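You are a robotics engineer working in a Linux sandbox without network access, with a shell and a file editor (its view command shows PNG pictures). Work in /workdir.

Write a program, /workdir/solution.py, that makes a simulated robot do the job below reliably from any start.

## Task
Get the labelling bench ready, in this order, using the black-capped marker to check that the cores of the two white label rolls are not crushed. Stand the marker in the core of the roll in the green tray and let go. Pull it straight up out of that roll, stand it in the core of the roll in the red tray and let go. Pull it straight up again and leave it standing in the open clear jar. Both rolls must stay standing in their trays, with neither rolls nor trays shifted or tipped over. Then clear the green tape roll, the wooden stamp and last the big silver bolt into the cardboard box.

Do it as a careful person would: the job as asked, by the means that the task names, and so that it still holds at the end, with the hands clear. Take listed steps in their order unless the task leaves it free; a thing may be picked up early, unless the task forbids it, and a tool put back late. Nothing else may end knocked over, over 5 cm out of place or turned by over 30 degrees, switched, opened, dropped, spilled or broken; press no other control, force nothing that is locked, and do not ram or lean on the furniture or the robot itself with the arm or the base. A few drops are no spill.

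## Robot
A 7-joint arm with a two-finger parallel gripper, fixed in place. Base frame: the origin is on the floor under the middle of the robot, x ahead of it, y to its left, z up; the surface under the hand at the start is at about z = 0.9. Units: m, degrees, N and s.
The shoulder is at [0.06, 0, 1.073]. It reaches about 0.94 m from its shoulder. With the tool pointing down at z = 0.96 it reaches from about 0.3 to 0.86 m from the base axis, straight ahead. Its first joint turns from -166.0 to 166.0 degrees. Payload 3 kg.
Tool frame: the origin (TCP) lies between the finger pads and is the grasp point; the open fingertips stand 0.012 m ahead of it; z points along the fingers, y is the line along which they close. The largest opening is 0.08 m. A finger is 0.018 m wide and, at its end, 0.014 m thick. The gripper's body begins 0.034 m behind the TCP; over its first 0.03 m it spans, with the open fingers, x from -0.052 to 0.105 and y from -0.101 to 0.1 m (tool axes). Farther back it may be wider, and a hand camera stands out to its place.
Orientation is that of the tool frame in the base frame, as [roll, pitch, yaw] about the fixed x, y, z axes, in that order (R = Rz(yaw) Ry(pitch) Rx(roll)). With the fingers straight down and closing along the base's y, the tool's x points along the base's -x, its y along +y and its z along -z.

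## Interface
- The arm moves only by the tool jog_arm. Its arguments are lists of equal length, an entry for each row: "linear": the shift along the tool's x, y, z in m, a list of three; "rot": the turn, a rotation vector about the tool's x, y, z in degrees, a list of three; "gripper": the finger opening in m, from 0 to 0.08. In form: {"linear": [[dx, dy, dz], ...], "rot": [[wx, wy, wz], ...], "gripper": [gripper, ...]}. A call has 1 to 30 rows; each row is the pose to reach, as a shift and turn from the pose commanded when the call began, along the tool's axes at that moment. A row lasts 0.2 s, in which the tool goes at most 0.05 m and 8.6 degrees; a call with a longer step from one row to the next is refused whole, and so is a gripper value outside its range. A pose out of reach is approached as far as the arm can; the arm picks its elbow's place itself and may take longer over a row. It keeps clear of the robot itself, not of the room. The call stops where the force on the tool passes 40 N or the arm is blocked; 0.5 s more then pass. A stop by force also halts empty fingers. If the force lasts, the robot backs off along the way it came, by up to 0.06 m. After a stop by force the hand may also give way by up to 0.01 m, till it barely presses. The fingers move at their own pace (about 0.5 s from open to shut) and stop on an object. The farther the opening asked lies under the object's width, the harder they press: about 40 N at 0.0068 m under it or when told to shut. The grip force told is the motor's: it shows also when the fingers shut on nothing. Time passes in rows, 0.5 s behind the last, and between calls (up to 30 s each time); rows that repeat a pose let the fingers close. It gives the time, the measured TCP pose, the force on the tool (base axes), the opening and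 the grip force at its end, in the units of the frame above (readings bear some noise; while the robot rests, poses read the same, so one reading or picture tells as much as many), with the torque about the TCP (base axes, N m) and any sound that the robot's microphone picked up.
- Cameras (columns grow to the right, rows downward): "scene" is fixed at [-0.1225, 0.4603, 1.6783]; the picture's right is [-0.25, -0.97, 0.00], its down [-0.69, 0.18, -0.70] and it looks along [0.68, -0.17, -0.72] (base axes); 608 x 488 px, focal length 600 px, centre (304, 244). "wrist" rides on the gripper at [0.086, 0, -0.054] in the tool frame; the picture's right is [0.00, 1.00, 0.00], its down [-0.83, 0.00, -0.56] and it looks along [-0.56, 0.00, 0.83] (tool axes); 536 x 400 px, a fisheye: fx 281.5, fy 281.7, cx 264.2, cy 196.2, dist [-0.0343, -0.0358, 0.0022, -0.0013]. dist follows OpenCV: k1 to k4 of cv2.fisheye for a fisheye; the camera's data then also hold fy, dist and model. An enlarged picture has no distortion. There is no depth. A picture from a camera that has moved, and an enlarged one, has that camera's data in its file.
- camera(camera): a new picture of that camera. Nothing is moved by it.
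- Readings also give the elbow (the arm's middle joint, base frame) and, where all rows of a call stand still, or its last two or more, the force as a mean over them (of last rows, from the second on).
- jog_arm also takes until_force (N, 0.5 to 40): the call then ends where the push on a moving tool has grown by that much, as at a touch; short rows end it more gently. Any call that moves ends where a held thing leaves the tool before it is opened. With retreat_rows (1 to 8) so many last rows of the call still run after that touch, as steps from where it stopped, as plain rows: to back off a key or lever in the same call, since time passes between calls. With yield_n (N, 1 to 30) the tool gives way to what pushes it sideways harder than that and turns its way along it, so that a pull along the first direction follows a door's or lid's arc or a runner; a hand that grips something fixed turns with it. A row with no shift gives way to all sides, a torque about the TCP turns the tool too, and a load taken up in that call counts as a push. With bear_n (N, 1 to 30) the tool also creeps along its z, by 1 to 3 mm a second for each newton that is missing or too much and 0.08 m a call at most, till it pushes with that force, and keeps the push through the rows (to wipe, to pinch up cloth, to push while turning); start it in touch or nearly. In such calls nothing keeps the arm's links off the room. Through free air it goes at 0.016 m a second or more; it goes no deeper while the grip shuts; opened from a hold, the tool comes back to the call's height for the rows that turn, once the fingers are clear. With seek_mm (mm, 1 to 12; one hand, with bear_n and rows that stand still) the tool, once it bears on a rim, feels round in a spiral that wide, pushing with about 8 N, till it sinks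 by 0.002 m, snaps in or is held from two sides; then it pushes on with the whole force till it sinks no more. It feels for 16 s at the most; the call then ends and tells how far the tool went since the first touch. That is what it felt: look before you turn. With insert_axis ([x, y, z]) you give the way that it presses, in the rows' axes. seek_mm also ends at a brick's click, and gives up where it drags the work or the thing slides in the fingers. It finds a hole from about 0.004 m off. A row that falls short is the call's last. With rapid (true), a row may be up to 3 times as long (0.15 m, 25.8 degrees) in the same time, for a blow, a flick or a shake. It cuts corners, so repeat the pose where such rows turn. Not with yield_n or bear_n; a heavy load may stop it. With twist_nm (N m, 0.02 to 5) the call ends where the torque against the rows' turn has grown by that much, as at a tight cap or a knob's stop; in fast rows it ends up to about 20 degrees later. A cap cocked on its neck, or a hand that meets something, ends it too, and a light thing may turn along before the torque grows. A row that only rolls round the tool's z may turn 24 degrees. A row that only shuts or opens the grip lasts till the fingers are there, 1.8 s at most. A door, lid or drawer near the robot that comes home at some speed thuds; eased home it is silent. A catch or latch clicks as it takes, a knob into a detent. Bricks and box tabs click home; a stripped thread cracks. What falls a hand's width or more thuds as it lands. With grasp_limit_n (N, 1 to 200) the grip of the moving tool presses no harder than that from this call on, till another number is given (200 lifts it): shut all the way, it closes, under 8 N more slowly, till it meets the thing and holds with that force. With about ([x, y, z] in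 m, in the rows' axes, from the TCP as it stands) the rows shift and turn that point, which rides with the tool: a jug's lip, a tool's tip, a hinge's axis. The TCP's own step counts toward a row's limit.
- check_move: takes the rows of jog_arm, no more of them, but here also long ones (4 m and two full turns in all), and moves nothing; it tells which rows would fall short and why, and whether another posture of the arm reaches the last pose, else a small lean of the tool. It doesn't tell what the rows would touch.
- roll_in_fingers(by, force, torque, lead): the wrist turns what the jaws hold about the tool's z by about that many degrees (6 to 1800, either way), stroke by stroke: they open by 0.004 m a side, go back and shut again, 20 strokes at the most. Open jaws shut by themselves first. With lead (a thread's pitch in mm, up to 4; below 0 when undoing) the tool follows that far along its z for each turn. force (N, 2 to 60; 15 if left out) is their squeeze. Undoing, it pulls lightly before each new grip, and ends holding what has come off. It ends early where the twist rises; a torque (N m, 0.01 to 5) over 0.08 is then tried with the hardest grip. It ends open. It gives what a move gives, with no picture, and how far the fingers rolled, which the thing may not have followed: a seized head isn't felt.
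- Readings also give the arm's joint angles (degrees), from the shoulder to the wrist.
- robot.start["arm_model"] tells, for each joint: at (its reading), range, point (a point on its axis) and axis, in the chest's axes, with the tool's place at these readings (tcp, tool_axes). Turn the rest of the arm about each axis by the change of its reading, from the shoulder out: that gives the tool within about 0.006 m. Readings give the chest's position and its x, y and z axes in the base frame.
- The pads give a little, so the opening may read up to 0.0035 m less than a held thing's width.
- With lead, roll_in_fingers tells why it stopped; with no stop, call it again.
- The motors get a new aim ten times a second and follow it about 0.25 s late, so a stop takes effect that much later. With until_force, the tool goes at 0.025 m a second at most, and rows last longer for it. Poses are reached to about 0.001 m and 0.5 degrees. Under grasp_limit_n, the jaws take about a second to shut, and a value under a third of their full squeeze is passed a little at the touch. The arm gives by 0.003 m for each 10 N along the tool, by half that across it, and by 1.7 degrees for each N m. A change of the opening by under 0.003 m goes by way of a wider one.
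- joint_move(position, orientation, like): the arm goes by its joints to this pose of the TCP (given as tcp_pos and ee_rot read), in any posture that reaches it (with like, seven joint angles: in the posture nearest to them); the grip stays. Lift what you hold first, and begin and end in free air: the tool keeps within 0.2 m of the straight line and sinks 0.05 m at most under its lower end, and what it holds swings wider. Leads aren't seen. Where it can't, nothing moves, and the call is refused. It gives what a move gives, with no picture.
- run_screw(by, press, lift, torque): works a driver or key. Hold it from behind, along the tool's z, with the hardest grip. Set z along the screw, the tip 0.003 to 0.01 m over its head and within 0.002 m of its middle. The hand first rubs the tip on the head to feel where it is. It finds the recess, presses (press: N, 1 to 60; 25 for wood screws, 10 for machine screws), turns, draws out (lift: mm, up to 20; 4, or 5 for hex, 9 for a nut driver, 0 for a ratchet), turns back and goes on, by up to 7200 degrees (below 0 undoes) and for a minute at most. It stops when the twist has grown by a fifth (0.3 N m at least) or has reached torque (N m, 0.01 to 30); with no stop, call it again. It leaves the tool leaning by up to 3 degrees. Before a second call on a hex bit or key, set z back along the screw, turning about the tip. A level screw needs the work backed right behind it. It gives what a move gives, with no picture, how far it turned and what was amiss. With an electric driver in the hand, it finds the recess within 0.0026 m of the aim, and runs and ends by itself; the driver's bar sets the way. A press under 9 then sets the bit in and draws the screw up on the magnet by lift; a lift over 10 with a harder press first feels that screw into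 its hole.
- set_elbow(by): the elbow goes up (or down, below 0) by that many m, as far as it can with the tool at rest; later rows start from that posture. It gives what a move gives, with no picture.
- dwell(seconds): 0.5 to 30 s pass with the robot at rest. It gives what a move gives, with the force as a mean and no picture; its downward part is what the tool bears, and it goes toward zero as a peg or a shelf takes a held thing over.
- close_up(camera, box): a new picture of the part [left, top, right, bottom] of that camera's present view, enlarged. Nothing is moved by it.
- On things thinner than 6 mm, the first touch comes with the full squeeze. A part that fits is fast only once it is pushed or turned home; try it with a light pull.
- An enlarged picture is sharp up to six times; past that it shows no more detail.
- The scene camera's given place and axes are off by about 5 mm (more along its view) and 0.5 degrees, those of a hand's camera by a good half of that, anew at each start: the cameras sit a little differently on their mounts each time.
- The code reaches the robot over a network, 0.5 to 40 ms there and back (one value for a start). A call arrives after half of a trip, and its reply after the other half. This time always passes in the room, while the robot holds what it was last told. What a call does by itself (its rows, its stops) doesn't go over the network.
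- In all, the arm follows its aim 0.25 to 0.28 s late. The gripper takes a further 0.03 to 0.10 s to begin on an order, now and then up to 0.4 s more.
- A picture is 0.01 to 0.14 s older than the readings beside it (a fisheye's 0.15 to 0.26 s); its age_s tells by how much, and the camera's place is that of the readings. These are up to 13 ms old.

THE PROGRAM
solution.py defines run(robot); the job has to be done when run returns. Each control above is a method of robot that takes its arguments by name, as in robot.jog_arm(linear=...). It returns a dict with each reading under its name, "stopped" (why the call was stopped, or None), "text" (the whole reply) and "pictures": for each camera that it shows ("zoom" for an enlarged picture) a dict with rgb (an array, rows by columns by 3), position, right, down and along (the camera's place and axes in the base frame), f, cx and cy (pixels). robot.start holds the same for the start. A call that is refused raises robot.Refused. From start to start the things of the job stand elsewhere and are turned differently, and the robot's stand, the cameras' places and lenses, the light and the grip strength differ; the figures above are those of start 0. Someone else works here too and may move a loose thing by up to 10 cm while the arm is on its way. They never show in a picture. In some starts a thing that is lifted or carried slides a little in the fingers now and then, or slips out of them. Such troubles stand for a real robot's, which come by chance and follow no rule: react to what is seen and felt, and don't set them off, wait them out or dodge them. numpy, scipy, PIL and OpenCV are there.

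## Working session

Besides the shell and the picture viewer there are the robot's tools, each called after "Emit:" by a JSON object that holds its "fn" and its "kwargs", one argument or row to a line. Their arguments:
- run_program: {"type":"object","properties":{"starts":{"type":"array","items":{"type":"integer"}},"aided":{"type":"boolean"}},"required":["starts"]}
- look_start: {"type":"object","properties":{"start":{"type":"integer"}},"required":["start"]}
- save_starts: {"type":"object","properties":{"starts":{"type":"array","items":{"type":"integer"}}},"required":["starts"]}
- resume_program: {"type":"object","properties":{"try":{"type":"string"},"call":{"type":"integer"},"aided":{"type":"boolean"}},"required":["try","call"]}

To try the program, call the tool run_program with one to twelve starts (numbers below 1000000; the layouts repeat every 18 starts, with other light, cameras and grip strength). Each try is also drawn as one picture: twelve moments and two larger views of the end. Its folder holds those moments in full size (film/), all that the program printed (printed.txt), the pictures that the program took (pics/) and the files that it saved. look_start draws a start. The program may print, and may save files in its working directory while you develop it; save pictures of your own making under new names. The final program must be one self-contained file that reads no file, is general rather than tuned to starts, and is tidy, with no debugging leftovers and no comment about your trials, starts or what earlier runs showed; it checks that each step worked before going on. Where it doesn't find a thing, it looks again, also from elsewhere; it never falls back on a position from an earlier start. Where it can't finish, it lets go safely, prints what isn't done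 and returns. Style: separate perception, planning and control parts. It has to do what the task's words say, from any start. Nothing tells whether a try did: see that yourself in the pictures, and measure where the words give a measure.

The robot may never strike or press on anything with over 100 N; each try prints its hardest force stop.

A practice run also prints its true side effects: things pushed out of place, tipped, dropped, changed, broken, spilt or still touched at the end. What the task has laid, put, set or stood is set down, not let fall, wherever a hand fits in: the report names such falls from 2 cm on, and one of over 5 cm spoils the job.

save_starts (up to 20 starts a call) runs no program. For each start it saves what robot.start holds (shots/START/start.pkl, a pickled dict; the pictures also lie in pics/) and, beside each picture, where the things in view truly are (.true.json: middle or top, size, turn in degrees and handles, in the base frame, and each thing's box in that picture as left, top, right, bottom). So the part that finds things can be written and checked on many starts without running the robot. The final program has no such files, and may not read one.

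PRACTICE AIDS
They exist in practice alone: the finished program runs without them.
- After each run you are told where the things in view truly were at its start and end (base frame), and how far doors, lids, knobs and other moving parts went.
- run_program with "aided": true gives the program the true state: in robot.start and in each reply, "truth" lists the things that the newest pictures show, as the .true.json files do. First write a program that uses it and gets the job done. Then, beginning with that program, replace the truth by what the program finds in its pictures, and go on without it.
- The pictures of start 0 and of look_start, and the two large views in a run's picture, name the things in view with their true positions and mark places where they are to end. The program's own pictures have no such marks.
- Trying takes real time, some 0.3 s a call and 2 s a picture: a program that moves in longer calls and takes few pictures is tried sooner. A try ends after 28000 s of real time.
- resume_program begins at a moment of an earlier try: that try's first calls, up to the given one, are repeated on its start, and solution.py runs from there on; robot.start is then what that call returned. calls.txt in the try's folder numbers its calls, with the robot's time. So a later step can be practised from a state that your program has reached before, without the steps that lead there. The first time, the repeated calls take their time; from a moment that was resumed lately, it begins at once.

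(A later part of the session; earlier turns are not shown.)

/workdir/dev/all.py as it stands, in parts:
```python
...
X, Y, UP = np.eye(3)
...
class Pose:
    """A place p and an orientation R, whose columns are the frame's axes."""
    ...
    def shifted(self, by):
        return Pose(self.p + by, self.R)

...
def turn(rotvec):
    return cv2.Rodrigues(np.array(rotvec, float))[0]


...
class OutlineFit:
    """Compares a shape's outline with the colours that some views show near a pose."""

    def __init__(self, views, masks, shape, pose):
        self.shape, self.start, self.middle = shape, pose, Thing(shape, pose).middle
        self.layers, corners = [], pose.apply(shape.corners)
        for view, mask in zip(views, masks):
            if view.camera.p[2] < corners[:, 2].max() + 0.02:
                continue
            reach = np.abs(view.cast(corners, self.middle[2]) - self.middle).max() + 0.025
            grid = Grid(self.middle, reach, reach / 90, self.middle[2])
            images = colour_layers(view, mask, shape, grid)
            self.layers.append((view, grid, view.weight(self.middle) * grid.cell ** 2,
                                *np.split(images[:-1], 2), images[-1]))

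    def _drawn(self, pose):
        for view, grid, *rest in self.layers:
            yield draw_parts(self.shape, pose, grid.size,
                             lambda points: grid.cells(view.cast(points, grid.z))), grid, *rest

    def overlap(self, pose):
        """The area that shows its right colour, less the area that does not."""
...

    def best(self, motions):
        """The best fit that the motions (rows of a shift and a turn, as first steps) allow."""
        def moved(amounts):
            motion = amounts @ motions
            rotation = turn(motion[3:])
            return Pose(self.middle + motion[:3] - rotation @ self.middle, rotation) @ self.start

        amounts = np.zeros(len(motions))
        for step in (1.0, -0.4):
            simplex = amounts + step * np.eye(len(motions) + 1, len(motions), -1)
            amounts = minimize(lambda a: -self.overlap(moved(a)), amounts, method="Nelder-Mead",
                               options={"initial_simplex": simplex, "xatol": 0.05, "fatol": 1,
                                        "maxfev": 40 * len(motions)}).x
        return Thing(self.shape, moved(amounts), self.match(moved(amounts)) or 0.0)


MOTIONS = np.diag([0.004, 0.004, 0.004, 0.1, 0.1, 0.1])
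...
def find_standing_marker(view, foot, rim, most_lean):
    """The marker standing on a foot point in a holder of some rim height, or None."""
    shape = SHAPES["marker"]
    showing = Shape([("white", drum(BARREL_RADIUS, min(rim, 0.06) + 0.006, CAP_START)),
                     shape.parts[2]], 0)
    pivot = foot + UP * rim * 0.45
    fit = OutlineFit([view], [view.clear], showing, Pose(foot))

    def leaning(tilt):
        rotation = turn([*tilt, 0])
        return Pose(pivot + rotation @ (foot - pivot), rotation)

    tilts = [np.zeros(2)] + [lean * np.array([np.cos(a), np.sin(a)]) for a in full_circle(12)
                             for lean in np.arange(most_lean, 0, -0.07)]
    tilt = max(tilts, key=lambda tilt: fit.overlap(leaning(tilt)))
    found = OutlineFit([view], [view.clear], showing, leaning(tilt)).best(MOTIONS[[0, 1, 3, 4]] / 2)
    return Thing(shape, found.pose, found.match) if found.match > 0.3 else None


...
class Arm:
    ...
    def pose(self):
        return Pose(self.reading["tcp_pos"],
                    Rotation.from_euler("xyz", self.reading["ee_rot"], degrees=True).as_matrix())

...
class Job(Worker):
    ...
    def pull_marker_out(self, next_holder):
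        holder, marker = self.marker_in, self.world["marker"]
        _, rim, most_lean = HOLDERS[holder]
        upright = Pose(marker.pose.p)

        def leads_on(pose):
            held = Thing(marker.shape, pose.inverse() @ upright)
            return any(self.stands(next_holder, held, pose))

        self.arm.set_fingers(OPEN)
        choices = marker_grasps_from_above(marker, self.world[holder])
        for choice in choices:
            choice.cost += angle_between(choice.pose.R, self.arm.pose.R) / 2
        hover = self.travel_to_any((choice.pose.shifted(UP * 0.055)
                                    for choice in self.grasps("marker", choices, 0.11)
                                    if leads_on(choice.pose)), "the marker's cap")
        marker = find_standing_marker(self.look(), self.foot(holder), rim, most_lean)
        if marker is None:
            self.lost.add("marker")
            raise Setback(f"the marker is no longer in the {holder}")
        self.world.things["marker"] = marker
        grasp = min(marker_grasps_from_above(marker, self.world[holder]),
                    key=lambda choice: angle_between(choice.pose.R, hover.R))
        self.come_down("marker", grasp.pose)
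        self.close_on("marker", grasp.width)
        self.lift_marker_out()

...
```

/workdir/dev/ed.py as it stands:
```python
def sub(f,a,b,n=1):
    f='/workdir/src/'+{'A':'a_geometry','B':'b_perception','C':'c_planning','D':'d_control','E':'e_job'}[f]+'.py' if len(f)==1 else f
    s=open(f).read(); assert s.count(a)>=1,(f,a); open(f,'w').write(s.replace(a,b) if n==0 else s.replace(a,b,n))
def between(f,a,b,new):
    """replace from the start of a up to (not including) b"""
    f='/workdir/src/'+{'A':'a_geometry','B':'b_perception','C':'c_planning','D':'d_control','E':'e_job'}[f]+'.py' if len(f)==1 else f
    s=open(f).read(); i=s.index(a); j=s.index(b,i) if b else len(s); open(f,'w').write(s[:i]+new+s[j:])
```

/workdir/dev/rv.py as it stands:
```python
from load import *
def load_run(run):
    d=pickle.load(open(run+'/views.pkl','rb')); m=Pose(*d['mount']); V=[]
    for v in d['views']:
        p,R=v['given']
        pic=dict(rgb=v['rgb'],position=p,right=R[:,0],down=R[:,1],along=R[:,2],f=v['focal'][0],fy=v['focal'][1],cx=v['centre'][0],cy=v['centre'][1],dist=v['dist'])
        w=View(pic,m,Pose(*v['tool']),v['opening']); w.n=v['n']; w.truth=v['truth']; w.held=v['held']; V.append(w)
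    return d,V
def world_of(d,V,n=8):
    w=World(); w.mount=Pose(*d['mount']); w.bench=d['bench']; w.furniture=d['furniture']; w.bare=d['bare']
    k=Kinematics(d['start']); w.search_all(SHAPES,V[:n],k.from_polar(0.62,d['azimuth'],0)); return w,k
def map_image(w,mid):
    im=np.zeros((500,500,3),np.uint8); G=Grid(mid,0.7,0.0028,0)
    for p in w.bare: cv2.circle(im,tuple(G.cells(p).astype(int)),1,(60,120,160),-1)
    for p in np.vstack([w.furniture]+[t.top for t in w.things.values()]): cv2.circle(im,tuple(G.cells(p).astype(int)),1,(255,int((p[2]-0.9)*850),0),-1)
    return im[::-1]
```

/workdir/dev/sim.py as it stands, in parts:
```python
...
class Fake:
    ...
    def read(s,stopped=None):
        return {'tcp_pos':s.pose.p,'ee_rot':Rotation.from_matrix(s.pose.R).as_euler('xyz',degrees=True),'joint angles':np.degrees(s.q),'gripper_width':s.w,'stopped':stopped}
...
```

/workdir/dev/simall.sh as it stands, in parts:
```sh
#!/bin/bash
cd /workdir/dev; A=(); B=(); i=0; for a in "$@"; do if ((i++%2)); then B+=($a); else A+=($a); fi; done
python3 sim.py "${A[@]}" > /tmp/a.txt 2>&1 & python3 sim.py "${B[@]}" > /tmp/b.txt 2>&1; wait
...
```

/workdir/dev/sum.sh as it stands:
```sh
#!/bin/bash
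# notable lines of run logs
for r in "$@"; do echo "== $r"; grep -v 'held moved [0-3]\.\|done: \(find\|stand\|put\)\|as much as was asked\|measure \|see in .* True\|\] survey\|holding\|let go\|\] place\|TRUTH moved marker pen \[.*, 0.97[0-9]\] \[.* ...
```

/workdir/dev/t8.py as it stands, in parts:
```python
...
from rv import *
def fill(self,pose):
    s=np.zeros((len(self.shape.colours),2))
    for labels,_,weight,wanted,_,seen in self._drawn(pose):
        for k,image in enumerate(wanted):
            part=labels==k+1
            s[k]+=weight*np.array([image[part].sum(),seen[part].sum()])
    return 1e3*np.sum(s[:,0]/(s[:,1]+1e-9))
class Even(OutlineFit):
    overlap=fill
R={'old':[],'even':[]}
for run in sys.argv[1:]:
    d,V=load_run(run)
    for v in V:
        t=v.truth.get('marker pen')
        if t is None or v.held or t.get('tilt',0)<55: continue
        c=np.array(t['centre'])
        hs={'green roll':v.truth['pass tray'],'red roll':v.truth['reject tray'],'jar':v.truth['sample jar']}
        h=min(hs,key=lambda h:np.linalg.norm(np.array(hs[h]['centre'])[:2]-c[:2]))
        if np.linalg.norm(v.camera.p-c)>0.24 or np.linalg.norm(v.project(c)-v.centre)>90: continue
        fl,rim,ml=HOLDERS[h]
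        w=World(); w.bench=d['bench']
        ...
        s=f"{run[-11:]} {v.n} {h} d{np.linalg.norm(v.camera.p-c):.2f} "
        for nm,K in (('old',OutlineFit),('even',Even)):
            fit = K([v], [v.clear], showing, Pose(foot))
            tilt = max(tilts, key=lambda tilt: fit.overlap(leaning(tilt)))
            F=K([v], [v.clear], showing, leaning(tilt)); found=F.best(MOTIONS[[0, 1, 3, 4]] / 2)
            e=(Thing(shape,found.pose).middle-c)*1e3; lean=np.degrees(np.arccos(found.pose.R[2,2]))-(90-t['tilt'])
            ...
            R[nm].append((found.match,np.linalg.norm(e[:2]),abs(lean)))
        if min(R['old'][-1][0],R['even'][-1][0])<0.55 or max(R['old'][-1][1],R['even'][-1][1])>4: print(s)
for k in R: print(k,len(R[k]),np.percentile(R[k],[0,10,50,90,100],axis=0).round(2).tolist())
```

```bash
cd /workdir; python3 - <<'EOF'
s=open('dev/t8.py').read()
a=s.index('def fill'); b=s.index('for run in')
s=s[:a]+'''class Even(OutlineFit):
    def __init__(s,*a):
        super().__init__(*a)
        s.area=np.array([sum(w*np.sum(l==k+1) for l,_,w,*_ in s._drawn(s.start)) for k in range(len(s.shape.colours))])
        s.area=s.area/s.area.mean()
    def overlap(self,pose):
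        return sum(weight * np.sum((2 * image - seen)[labels == k + 1])/self.area[k]
                   for labels, _, weight, wanted, _, seen in self._drawn(pose)
                   for k, image in enumerate(wanted))
R={'old':[],'even':[],'old2':[],'even2':[]}
'''+s[b:]
s=s.replace("(('old',OutlineFit),('even',Even))","(('old',OutlineFit),('even',Even),('old2',OutlineFit),('even2',Even))")
s=s.replace("found=F.best(MOTIONS[[0, 1, 3, 4]] / 2)","F.middle=pivot if nm[-1]=='2' else F.middle; found=F.best(MOTIONS[[3,4] if nm[-1]=='2' else [0, 1, 3, 4]] / 2)")
s=s.replace("min(R['old'][-1][0],R['even'][-1][0])<0.55 or max(R['old'][-1][1],R['even'][-1][1])>4","min(R[k][-1][0] for k in R)<0.5 or max(R[k][-1][1] for k in R)>4")
s=s.replace("        fl,rim,ml","        if np.linalg.norm(np.array(hs[h]['centre'])[:2]-c[:2])>0.04: continue\n        fl,rim,ml")
open('dev/t8.py','w').write(s)
EOF
cd dev; python3 t8.py ../runs/011_* ../runs/010_* | cut -c1-190; sed -n 1,140p ../src/a_geometry.py | grep -n -i "core\|ROLL_\|JAR_\|RADIUS" 
```

```text
011_start20 182 jar d0.23 | old m0.78 [-0.2  0.2] dl1 | even m0.69 [-2.5 -4.3] dl12 | old2 m0.76 [-1.1  0.8] dl2 | even2 m0.77 [-0.9  0.7] dl2 
011_start21 69 green roll d0.22 | old m0.75 [-1.   2.3] dl1 | even m0.65 [-4.1 -0.7] dl6 | old2 m0.74 [-1.1  2.2] dl1 | even2 m0.72 [-1.3  2. ] dl1 
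011_start21 104 red roll d0.22 | old m0.75 [-1.4  1.4] dl1 | even m0.63 [-4.1 -2.6] dl9 | old2 m0.75 [-0.7  1.1] dl2 | even2 m0.73 [-1.1  1.2] dl2 
011_start21 108 red roll d0.16 | old m0.83 [-1.4  1.2] dl1 | even m0.81 [-3.7 -2.5] dl6 | old2 m0.78 [-0.6  1.2] dl2 | even2 m0.82 [-1.   1.1] dl2 
011_start21 141 jar d0.22 | old m0.74 [-1.4  0.4] dl1 | even m0.55 [-11.7 -13. ] dl40 | old2 m0.72 [-1.1  1.5] dl1 | even2 m0.72 [-1.1  1.5] dl1 
011_start22 106 red roll d0.17 | old m0.12 [ 3.5 12.6] dl14 | even m0.70 [-1.4 -7.9] dl20 | old2 m0.21 [-1.7 10.3] dl14 | even2 m0.73 [-1.3  1.3] dl1 
011_start22 114 red roll d0.17 | old m0.17 [3.6 9.3] dl18 | even m0.70 [-1.  -7.7] dl20 | old2 m0.27 [-1.6  8.8] dl11 | even2 m0.73 [-1.6  1.2] dl1 
011_start22 122 red roll d0.17 | old m0.01 [ 4.9 16.5] dl21 | even m0.70 [-1.1 -7.6] dl20 | old2 m0.23 [-1.7  9.7] dl13 | even2 m0.73 [-1.6  1.4] dl1 
011_start22 130 red roll d0.17 | old m0.12 [ 3.9 12.5] dl15 | even m0.71 [-1.6 -7.7] dl19 | old2 m0.25 [-1.8  9.4] dl12 | even2 m0.73 [-1.6  1.3] dl1 
011_start22 138 red roll d0.17 | old m0.12 [ 3.9 11. ] dl19 | even m0.69 [-1.7 -8.3] dl20 | old2 m0.26 [-1.9  9.4] dl12 | even2 m0.72 [-1.9  1.4] dl1 
011_start22 146 red roll d0.17 | old m0.12 [ 3.7 11.3] dl18 | even m0.70 [-0.9 -8.2] dl21 | old2 m0.27 [-1.8  8.7] dl11 | even2 m0.72 [-1.7  1.3] dl1 
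011_start22 154 red roll d0.17 | old m0.14 [3.1 9.1] dl20 | even m0.70 [-1.2 -8.3] dl21 | old2 m0.23 [-1.8  9.5] dl12 | even2 m0.73 [-1.6  1.2] dl1 
011_start24 74 green roll d0.16 | old m0.65 [2.2 4.1] dl3 | even m0.68 [1.1 1.6] dl1 | old2 m0.66 [0.8 2.7] dl1 | even2 m0.68 [0.6 2.5] dl1 
011_start25 143 jar d0.22 | old m0.78 [-2.2  0.9] dl0 | even m0.67 [-4.2 -4.2] dl13 | old2 m0.77 [-1.3  0.3] dl1 | even2 m0.78 [-1.4  0.4] dl1 
011_start29 141 jar d0.22 | old m0.74 [-1.   2.8] dl1 | even m0.67 [-4.1 -2.6] dl12 | old2 m0.75 [-0.1  2.1] dl0 | even2 m0.76 [-0.1  2. ] dl0 
011_start30 68 green roll d0.23 | old m0.72 [0.  2.6] dl1 | even m0.63 [-4.  -1.1] dl7 | old2 m0.71 [-1.1  2.3] dl1 | even2 m0.71 [-1.   2.1] dl1 
011_start30 140 jar d0.22 | old m0.68 [-1.3  2.8] dl1 | even m0.54 [-12.8 -15.4] dl49 | old2 m0.70 [-0.4  0.8] dl2 | even2 m0.70 [-0.3  0.9] dl2 
010_start10 132 green roll d0.22 | old m0.74 [-0.8  1.1] dl1 | even m0.56 [-5.2 -2.9] dl14 | old2 m0.74 [0.2 0.7] dl1 | even2 m0.73 [0.  0.8] dl1 
010_start10 136 green roll d0.16 | old m0.78 [0.3 2.5] dl2 | even m0.81 [-4.8 -3.4] dl12 | old2 m0.81 [0.1 0.9] dl1 | even2 m0.85 [-0.1  0.8] dl2 
010_start10 205 jar d0.21 | old m0.77 [-1.3  0.3] dl0 | even m0.59 [ -7.8 -14. ] dl37 | old2 m0.76 [-1.  -0.4] dl1 | even2 m0.77 [-1.  -0.4] dl1 
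010_start13 107 red roll d0.23 | old m0.74 [-1.7  0.4] dl0 | even m0.64 [-4.3 -2.4] dl7 | old2 m0.67 [-1.2  1.7] dl2 | even2 m0.71 [-1.5  1.2] dl3 
010_start13 145 jar d0.22 | old m0.74 [-2.6  0.4] dl1 | even m0.70 [-5.6 -5.2] dl14 | old2 m0.73 [-1.2 -0.1] dl0 | even2 m0.75 [-1.4 -0.3] dl1 
010_start14 153 jar d0.22 | old m0.75 [-0.7 -1.7] dl2 | even m0.61 [-3.  -5.4] dl12 | old2 m0.65 [ 1.4 -2.1] dl2 | even2 m0.67 [ 1.2 -2. ] dl2 
010_start15 187 jar d0.22 | old m0.73 [-0.5  1.2] dl0 | even m0.54 [ -6.7 -11.9] dl34 | old2 m0.75 [-0.8  0.5] dl1 | even2 m0.74 [-0.7  0.5] dl1 
010_start16 125 red roll d0.22 | old m0.76 [-1.1  2.1] dl1 | even m0.65 [-4.2 -1.5] dl8 | old2 m0.76 [-1.1  1.7] dl0 | even2 m0.76 [-1.2  1.7] dl1 
010_start16 159 jar d0.22 | old m0.73 [-1.3  1.9] dl1 | even m0.55 [ -8.9 -13.4] dl39 | old2 m0.73 [-1.   1.8] dl0 | even2 m0.73 [-1.   1.9] dl0 
010_start17 173 jar d0.22 | old m0.78 [-1.  1.] dl1 | even m0.61 [-5.8 -4.6] dl19 | old2 m0.76 [-0.1  0.9] dl0 | even2 m0.77 [-0.2  0.9] dl0 
/010_start8 133 red roll d0.23 | old m0.74 [-0.7  2.1] dl1 | even m0.63 [-3.1 -2.6] dl10 | old2 m0.71 [0.2 1.5] dl1 | even2 m0.73 [-0.2  1.3] dl2 
/010_start9 116 red roll d0.23 | old m0.72 [-1.   1.7] dl2 | even m0.64 [-3.6 -2. ] dl5 | old2 m0.71 [-0.6  0.2] dl1 | even2 m0.69 [-0.9  0.4] dl1 
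/010_start9 120 red roll d0.18 | old m0.77 [-1.6  1.5] dl2 | even m0.77 [-4.3 -1.9] dl7 | old2 m0.76 [-0.8  0.2] dl1 | even2 m0.80 [-1.2  0.2] dl2 
/010_start9 154 jar d0.23 | old m0.76 [-0.8  1.5] dl1 | even m0.67 [-4.  -2.8] dl12 | old2 m0.78 [-0.8  1. ] dl0 | even2 m0.78 [-0.8  1. ] dl0 
old 91 [[0.01, 0.26, 0.01], [0.65, 1.12, 0.33], [0.74, 1.96, 1.0], [0.8, 3.07, 2.15], [0.84, 17.2, 20.85]]
even 91 [[0.54, 0.67, 0.29], [0.58, 1.58, 1.14], [0.69, 2.95, 5.49], [0.81, 7.91, 19.7], [0.85, 20.05, 48.59]]
old2 91 [[0.21, 0.3, 0.07], [0.63, 0.85, 0.41], [0.74, 1.88, 0.86], [0.79, 3.11, 1.96], [0.85, 10.4, 13.52]]
even2 91 [[0.61, 0.33, 0.1], [0.66, 0.9, 0.43], [0.74, 1.82, 0.89], [0.81, 2.46, 2.08], [0.85, 3.1, 2.69]]
98:def circle(radius, z, count=20):
100:    return np.column_stack([radius * np.cos(angles), radius * np.sin(angles), np.full(count, z)])
103:def drum(radius, low, high):
104:    return np.vstack([circle(radius, low), circle(radius, high)])
107:def ball(radius, z):
108:    return np.vstack([circle(radius * np.cos(a), z + radius * np.sin(a), 12)
```

```bash
cd /workdir; cat > /tmp/e.py <<'EOF'
import sys; sys.path.insert(0,'/workdir/dev')
from ed import *
sub('B','''    """Compares a shape's outline with the colours that some views show near a pose."""

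    def __init__(self, views, masks, shape, pose):
''','''    """Compares a shape's outline with the colours that some views show near a pose.

    With even, the shape's small parts count as much as its large ones.
    """

    def __init__(self, views, masks, shape, pose, even=False):
''')
sub('B','''                                *np.split(images[:-1], 2), images[-1]))

''','''                                *np.split(images[:-1], 2), images[-1]))
        self.shares = np.ones(len(shape.colours))
        if even:
            areas = [1 + sum(np.sum(labels == k + 1) for labels, *_ in self._drawn(pose))
                     for k in range(len(shape.colours))]
            self.shares = np.mean(areas) / areas

''')
sub('B','''        return sum(weight * np.sum((2 * image - seen)[labels == k + 1])''','''        return sum(weight * self.shares[k] * np.sum((2 * image - seen)[labels == k + 1])''')
sub('B','''    def best(self, motions):
        """The best fit that the motions (rows of a shift and a turn, as first steps) allow."""
        def moved(amounts):
            motion = amounts @ motions
            rotation = turn(motion[3:])
            return Pose(self.middle + motion[:3] - rotation @ self.middle, rotation) @ self.start
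''','''    def best(self, motions, pivot=None):
        """The best fit that the motions (rows of a shift and a turn, as first steps) allow."""
        pivot = self.middle if pivot is None else pivot

        def moved(amounts):
            motion = amounts @ motions
            rotation = turn(motion[3:])
            return Pose(pivot + motion[:3] - rotation @ pivot, rotation) @ self.start
''')
sub('B','''    fit = OutlineFit([view], [view.clear], showing, Pose(foot))
''','''    fit = OutlineFit([view], [view.clear], showing, Pose(foot), even=True)
''')
sub('B','''    found = OutlineFit([view], [view.clear], showing, leaning(tilt)).best(MOTIONS[[0, 1, 3, 4]] / 2)
''','''    fit = OutlineFit([view], [view.clear], showing, leaning(tilt), even=True)
    found = fit.best(MOTIONS[3:5] / 2, pivot)
''')
sub('E','''        if marker is None:
            self.lost.add("marker")
''','''        if marker is None:
            self.lost.add("marker")
            self.failed_grasps.append(hover.shifted(-UP * 0.055))
''')
EOF
python3 /tmp/e.py; for r in runs/011_*; do [ $r != runs/011_start22 ] && W=170 dev/sum.sh $r; done
```

```text
== runs/011_start20
[197 350s] TRUTH moved insulating tape [0.547, 0.171, 0.909] [0.603, 0.124, 0.91] -135.0 0
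[203 355s] SETBACK the tape is no longer under the fingers
[209 370s] TRACKED 74mm tape:1.1,0.0,1.9 m0.80
[242 428s] changed 3442
[275 504s] changed 1363
[303 550s] TRUTH moved insulating tape [0.884, 0.161, 0.913] [0.886, 0.162, 0.913] 45.0 0
[308 556s] changed 174
real 591s cpu 113s
== runs/011_start21
[42 125s] TRUTH moved marker pen [0.429, 0.192, 0.909] [0.428, 0.19, 0.909] 133.0 1
[167 312s] STOP jog_arm stopped in row 30: the held thing left the tool; the commanded pose is now  [0.6618, 0.1387, 1.0023] [0.1, 1.3, -0.2]
[167 312s] SETBACK a move fell short (stopped in row 30: the held thing left the tool; the commanded pose is now the measured one)
[175 331s] NEARBY True tape:0.2,0.1,1.2 m0.76 [0. 0. 1.] 0
[192 354s] TRUTH moved insulating tape [0.669, 0.137, 0.909] [0.671, 0.137, 0.91] 126.0 0
[207 380s] changed 3731
[236 436s] SETBACK the stamp met something on its way into the box
[245 460s] TRUTH moved rubber stamp [0.865, 0.246, 0.982] [0.876, 0.237, 0.943] -48.0 0
[250 468s] changed 1701
[284 516s] changed 980
real 546s cpu 105s
== runs/011_start24
[174 309s] TRUTH moved insulating tape [0.444, 0.306, 0.909] [0.446, 0.307, 0.91] 19.0 0
[192 338s] changed 5316
[224 383s] changed 1821
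[233 400s] TRUTH moved bolt [0.681, 0.214, 0.909] [0.636, 0.246, 0.909] -128.0 0
[235 403s] SETBACK the bolt is no longer under the fingers
[240 414s] TRACKED 54mm bolt:2.3,1.2,-2.1 m0.79
[273 459s] changed 1164
real 495s cpu 90s
== runs/011_start25
[164 310s] TRUTH moved insulating tape [0.816, 0.416, 0.909] [0.818, 0.417, 0.91] -73.0 0
[182 341s] changed 4764
[218 402s] changed 1743
[255 463s] changed 1404
real 507s cpu 85s
== runs/011_start29
[173 314s] TRUTH moved insulating tape [0.805, 0.071, 0.95] [0.805, 0.071, 0.913] 75.0 0
[178 321s] changed 3937
[208 365s] changed 2020
[246 428s] changed 1109
real 494s cpu 80s
== runs/011_start30
[160 288s] TRUTH moved insulating tape [0.529, 0.107, 0.909] [0.528, 0.109, 0.91] -54.0 0
[178 314s] changed 4288
[210 362s] changed 5839
[242 415s] changed 1172
real 486s cpu 83s
```

```bash
cd /workdir; cat src/a_geometry.py src/d_control.py
```

```text
"""Gets the labelling bench ready.

The marker is stood in the roll in the green tray, then in the roll in the red tray, then in the
jar; after that the tape, the stamp and the bolt go into the cardboard box.

The parts, in order: geometry, shapes, perception, planning, control, the job. Lengths are in
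metres, and angles are in radians unless they are named as degrees.
"""
import contextlib
import functools
import heapq
import itertools
from dataclasses import dataclass, replace

import cv2
import numpy as np
from scipy.ndimage import map_coordinates
from scipy.optimize import least_squares, minimize
from scipy.spatial import ConvexHull, cKDTree
from scipy.spatial.transform import Rotation

# ==================================================================================================
# Geometry
# ==================================================================================================

X, Y, UP = np.eye(3)
NOMINAL_BENCH = 0.9


class Setback(Exception):
    """A step did not work out as planned; it may be tried again after a new look."""


class Pose:
    """A place p and an orientation R, whose columns are the frame's axes."""

    def __init__(self, p=(0, 0, 0), R=np.eye(3)):
        self.p, self.R = np.array(p, float), np.array(R, float)

    def __matmul__(self, other):
        return Pose(self.apply(other.p), self.R @ other.R)

    def apply(self, points):
        return np.asarray(points) @ self.R.T + self.p

    def local(self, points):
        return (np.asarray(points) - self.p) @ self.R

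    def inverse(self):
        return Pose(-self.p @ self.R, self.R.T)

    def shifted(self, by):
        return Pose(self.p + by, self.R)

    def at_height(self, z):
        return Pose([self.p[0], self.p[1], z], self.R)


def turn(rotvec):
    return cv2.Rodrigues(np.array(rotvec, float))[0]


def rotvec(R):
    return Rotation.from_matrix(R).as_rotvec()


def unit(v):
    return v / (np.linalg.norm(v, axis=-1, keepdims=True) + 1e-12)


def wrap(angle):
    return (angle + np.pi) % (2 * np.pi) - np.pi


def heading(v):
    return np.arctan2(v[1], v[0])


def swing(a, b):
    """The rotation vector of the shortest turn from direction a to direction b."""
    axis = np.cross(a, b)
    return unit(axis) * np.arctan2(np.linalg.norm(axis), a @ b)


def angle_between(A, B):
    return np.arccos(np.clip((np.trace(A.T @ B) - 1) / 2, -1, 1))


def full_circle(count):
    return np.arange(count) * 2 * np.pi / count


def tool_down(yaw, lean=0.0):
    """Fingers down with the camera's side toward yaw; a lean above 0 raises the camera."""
    return turn(UP * yaw) @ np.diag([1.0, -1.0, -1.0]) @ turn(Y * lean)


def circle(radius, z, count=20):
    angles = full_circle(count)
    return np.column_stack([radius * np.cos(angles), radius * np.sin(angles), np.full(count, z)])


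def drum(radius, low, high):
    return np.vstack([circle(radius, low), circle(radius, high)])


def ball(radius, z):
    return np.vstack([circle(radius * np.cos(a), z + radius * np.sin(a), 12)
                      for a in np.radians([-75, -45, -15, 15, 45, 75])])


def block(xs, ys, zs):
    return np.array(list(itertools.product(xs, ys, zs)), float)


def surface_points(corners, spacing=0.002):
    """Points spread over the surface of the convex hull of some corners."""
    points = []
    for a, b, c in corners[ConvexHull(corners, qhull_options="QJ").simplices]:
        n = int(max(np.linalg.norm(b - a), np.linalg.norm(c - a)) / spacing) + 1
        i, j = np.triu_indices(n + 1)
        points.append(a + np.outer(i / n, b - a) + np.outer((n - j) / n, c - a))
    points = np.vstack(points)
    return points[np.unique(np.round(points / spacing), axis=0, return_index=True)[1]]


def top_points(points, cell=0.004):
    """Of all the points over each cell of the bench, the highest."""
    points = points[np.argsort(-points[:, 2])]
    cells = np.round(points[:, :2] / cell) @ [1, 1e5]
    return points[np.unique(cells, return_index=True)[1]]


# ==================================================================================================
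# Shapes of the things and of the hand
# ==================================================================================================

@dataclass(eq=False)
class Shape:
    """Convex parts, each with the colour that it shows (None: any), drawn in this order."""
    parts: list
    level: float                    # height over the bench at which views from above agree best
    period: int = 360               # degrees of yaw after which it looks the same; 0 if round
    rest: Pose = Pose()             # how it rests on the bench
    least_match: float = 0.5
    solid: list = None              # the parts that the hand must avoid, if other than those seen
    slender: bool = False           # told from broad things of its colour by being narrow

    def corners(self):
        return np.vstack(self.solid or [corners for _, corners in self.parts])

    def surface(self):
        return np.vstack([surface_points(c) for c in self.solid or [c for _, c in self.parts]])

    def colours(self):
        return list(dict.fromkeys(colour for colour, _ in self.parts if colour))


@dataclass
class Thing:
    shape: Shape
    pose: Pose
    match: float = 1.0

    @property
    def parts(self):
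        return [(colour, self.pose.apply(corners)) for colour, corners in self.shape.parts]

    @property
    def middle(self):
        corners = self.shape.corners
        return self.pose.apply((corners.min(0) + corners.max(0)) / 2)

    def top(self):
        return top_points(self.pose.apply(self.shape.surface))


def displacement(before, after):
    """The level motion, with the least turn, that takes a thing from one sighting to another."""
    period, spin = np.radians(before.shape.period), heading((after.pose.R @ before.pose.R.T)[:, 0])
    rotation = turn(UP * ((spin + period / 2) % period - period / 2 if period else 0))
    return Pose((after.middle - rotation @ before.middle) * [1, 1, 0], rotation)


def same_place(before, after, tolerance=0.012):
    return (before.shape is after.shape and np.linalg.norm(before.middle - after.middle) < tolerance
            and angle_between(displacement(before, after).R, np.eye(3)) < 0.17)


def resting(parts, degrees):
    """The pose of some parts that are turned by a rotation vector and then set on the origin."""
    rotation = turn(np.radians(degrees))
    corners = np.vstack([corners for _, corners in parts]) @ rotation.T
    middle = (corners.min(0) + corners.max(0)) / 2
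    return Pose([-middle[0], -middle[1], -corners[:, 2].min()], rotation)


def box_sides():
    """The four walls and the four flaps of the cardboard box."""
    sides = []
    for out, half, quarter_turns in ((0.064, 0.0465, 0), (0.0465, 0.064, 1),
                                     (0.064, 0.0465, 2), (0.0465, 0.064, 3)):
        wall = block([out - 0.003, out], [-half, half], [0, 0.05])
        flap = block([out - 0.003, out], [0.002 - half, half - 0.002], [0.05, BOX_TOP])
        flap[flap[:, 2] > 0.06, 0] += 0.0115
        sides += [side @ turn(UP * quarter_turns * np.pi / 2).T for side in (wall, flap)]
    return sides


def tray_shape(colour):
    tray = block([-0.0525, 0.0525], [-0.0375, 0.0375], [0, 0.028])
    return Shape([(colour, tray), (None, drum(0.033, 0, ROLL_TOP))], 0.02, 180, solid=[tray])


# The marker's and the bolt's z runs along them, the marker's from its tail to its cap.
MARKER_LENGTH, TAIL_END, CAP_START = 0.135, 0.008, 0.0865
BARREL_RADIUS, CAP_RADIUS, CAP_END_RADIUS = 0.0083, 0.0086, 0.0068
ROLL_RADIUS, CORE_EDGE, ROLL_TOP, TRAY_FLOOR = 0.030, 0.0135, 0.062, 0.004
JAR_RING, JAR_TOP, JAR_FLOOR = 0.0665, 0.083, 0.003
BOX_INSIDE, BOX_FLOOR, BOX_TOP = np.array([0.061, 0.0435]), 0.003, 0.088
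KNOB_HEIGHT, KNOB_RADIUS, BOLT_LENGTH = 0.062, 0.016, 0.058

MARKER_PARTS = [("dark", drum(BARREL_RADIUS, 0, TAIL_END)),
                ("white", drum(BARREL_RADIUS, TAIL_END, CAP_START)),
                ("dark", np.vstack([drum(CAP_RADIUS, CAP_START, MARKER_LENGTH - 0.007),
                                    circle(CAP_END_RADIUS, MARKER_LENGTH)]))]
# The bolt's ends mirror the bench, so only a strip along its top is sure to look silver.
BOLT_PARTS = [(None, drum(0.006, 0, BOLT_LENGTH)),
              ("silver", block([-0.003], [-0.0048, 0.0048], [0, BOLT_LENGTH]))]
STAMP_PARTS = [("warm", block([-0.031, 0.031], [-0.014, 0.014], [0, 0.018])),
               ("warm", np.vstack([circle(0.0065, 0.018), circle(0.0065, 0.028), circle(0.011, 0.05)])),
               ("warm", ball(KNOB_RADIUS, KNOB_HEIGHT))]
TAPE_PARTS = [("green", drum(0.031, 0, 0.019)), ("not green", circle(0.017, 0.019))]
ROLL = Shape([("cream", circle(ROLL_RADIUS, ROLL_TOP)), ("not cream", circle(CORE_EDGE, ROLL_TOP))],
             ROLL_TOP, 0, solid=[drum(ROLL_RADIUS, 0, ROLL_TOP)])

SHAPES = {
    "green tray": tray_shape("green"),
    "red tray": tray_shape("red"),
    "green roll": ROLL,
    "red roll": ROLL,
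    "jar": Shape([("blue", circle(0.0325, JAR_RING, 32)), (None, circle(0.028, JAR_RING, 32)),
                  ("not blue", circle(0.025, JAR_RING))],
                 JAR_RING, 0, least_match=0.3, solid=[drum(0.038, 0, JAR_TOP)]),
    "box": Shape([("brown", corners) for corners in
                  box_sides() + [block([-0.064, 0.064], [-0.0465, 0.0465], [0, BOX_FLOOR])]],
                 0.05, 180, solid=box_sides()),
    "marker": Shape(MARKER_PARTS, 0.009, rest=resting(MARKER_PARTS, Y * 90), least_match=0.4),
    "tape": Shape(TAPE_PARTS, 0.017, 0),
    "stamp": Shape(STAMP_PARTS, 0.02, 180, least_match=0.45),
    "bolt": Shape(BOLT_PARTS, 0.009, 180, resting(BOLT_PARTS, Y * 90),
                  solid=[drum(0.008, 0, BOLT_LENGTH)], slender=True),
}
# Other ways in which things come to rest after a fall.
FALLEN = {
    "stamp": [Shape(STAMP_PARTS, 0.018, rest=resting(STAMP_PARTS, degrees), least_match=0.45)
              for degrees in (X * 88, Y * 108)],
    "tape": [Shape(TAPE_PARTS[:1], 0.035, 180, resting(TAPE_PARTS, Y * 90))],
}

OPEN, FINGERTIP, FINGER_HALF_WIDTH = 0.08, 0.012, 0.009
CAMERA_PLACE = np.array([0.086, 0.0, -0.055])
HAND_BODY = [((-0.021, 0.021), (-0.102, 0.102), (-0.070, -0.034)),      # palm
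             ((-0.031, 0.031), (-0.102, 0.102), (-0.115, -0.070)),      # housing
             ((-0.045, 0.045), (-0.102, 0.102), (-0.160, -0.105)),      # flange and handle
             ((-0.048, 0.048), (-0.048, 0.048), (-0.290, -0.160)),      # last link
             ((-0.052, -0.021), (-0.018, 0.018), (-0.078, -0.034)),     # block opposite the camera
             ((0.075, 0.108), (-0.014, 0.014), (-0.078, -0.040)),       # camera
             ((0.031, 0.080), (-0.008, 0.008), (-0.095, -0.060))]       # camera's stalk


def finger_spans(opening):
    """Both fingers as boxes in the tool frame: (x span, y span, z span) each."""
    sections = ((FINGER_HALF_WIDTH, 0.016, (0.0, FINGERTIP)), (0.010, 0.021, (-0.014, 0.0)),
                (0.011, 0.026, (-0.034, -0.014)))
    return [((-half, half), sorted([side * opening / 2, side * (opening / 2 + thickness)]), zs)
            for half, thickness, zs in sections for side in (-1, 1)]


# ==================================================================================================
# Control
# ==================================================================================================

class Arm:
    """Moves the arm and the fingers, and takes the hand camera's pictures."""

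    MOST_ROWS = 30
    FULL_GRIP = 200

    def __init__(self, robot):
        self.robot, self.reading = robot, robot.start
        self.opening = OPEN

    @property
    def pose(self):
        return Pose(self.reading["tcp_pos"],
                    Rotation.from_euler("xyz", self.reading["ee_rot"], degrees=True).as_matrix())

    @property
    def joints(self):
        return np.radians(self.reading["joint angles"])

    @property
    def width(self):
        return self.reading["gripper_width"]

    def _call(self, control, **arguments):
        try:
            self.reading = control(**arguments)
        except self.robot.Refused as refusal:
            raise Setback(f"a move was refused: {refusal}") from refusal
        return self.reading["stopped"]

    def _jog(self, poses, **options):
        here = self.pose
        return self._call(self.robot.jog_arm, gripper=[self.opening] * len(poses),
                          linear=[here.local(pose.p).tolist() for pose in poses],
                          rot=[np.degrees(rotvec(here.R.T @ pose.R)).tolist() for pose in poses],
                          **options)

    def _send(self, poses, step, **options):
        """Goes through poses in rows no longer than step; tells why it stopped early, if it did."""
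        rows, last = [], self.pose
        for pose in poses:
            shift, spin = pose.p - last.p, rotvec(last.R.T @ pose.R)
            count = 1 + int(max(np.linalg.norm(shift) / step, np.linalg.norm(spin) / 0.125))
            rows += [Pose(last.p + t * shift, last.R @ turn(t * spin))
                     for t in np.arange(1, count + 1) / count]
            last = pose
        for first in range(0, len(rows), self.MOST_ROWS):
            stopped = self._jog(rows[first:first + self.MOST_ROWS], **options)
            if stopped:
                return stopped
        return None

    def follow(self, poses, step=0.04):
        stopped = self._send(poses, step)
        miss = np.linalg.norm(self.pose.p - poses[-1].p)
        if stopped or miss > 0.015 or angle_between(self.pose.R, poses[-1].R) > 0.09:
            raise Setback(f"a move fell short ({stopped or 'out of reach'})")

    def move(self, pose, step=0.04):
        self.follow([pose], step)

    def rise(self, by, step=0.02):
        self.move(self.pose.shifted(UP * by), step)

    def settle(self, pose):
        """Goes to a pose as exactly as the arm can."""
        for _ in range(4):
            if np.linalg.norm(self.pose.p - pose.p) < 7e-4 and angle_between(self.pose.R, pose.R) < 0.005:
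                return
            self.move(pose, 0.015)

    def feel(self, pose, step=0.004, force=3.0):
        """Goes slowly to a pose; True if it touched something on the way."""
        return bool(self._send([pose], step, until_force=force))

    def change_posture(self, pose, joints):
        """Goes by the joints to a pose, in the posture nearest to these angles."""
        angles = Rotation.from_matrix(pose.R).as_euler("xyz", degrees=True)
        self._call(self.robot.joint_move, position=pose.p.tolist(), orientation=angles.tolist(),
                   like=np.degrees(joints).tolist())

    def set_fingers(self, opening, force=FULL_GRIP):
        self.opening = opening
        self._jog([self.pose], grasp_limit_n=force)

    def grip(self):
        """Closes gently, so that the thing can settle between the pads, and then firmly."""
        self.set_fingers(0.0, 6)
        self.set_fingers(0.0)

    def look(self, mount):
        self.reading = self.robot.dwell(seconds=0.5)
        picture = self.robot.camera(camera="wrist")["pictures"]["wrist"]
        return View(picture, mount, self.pose, self.width)
```

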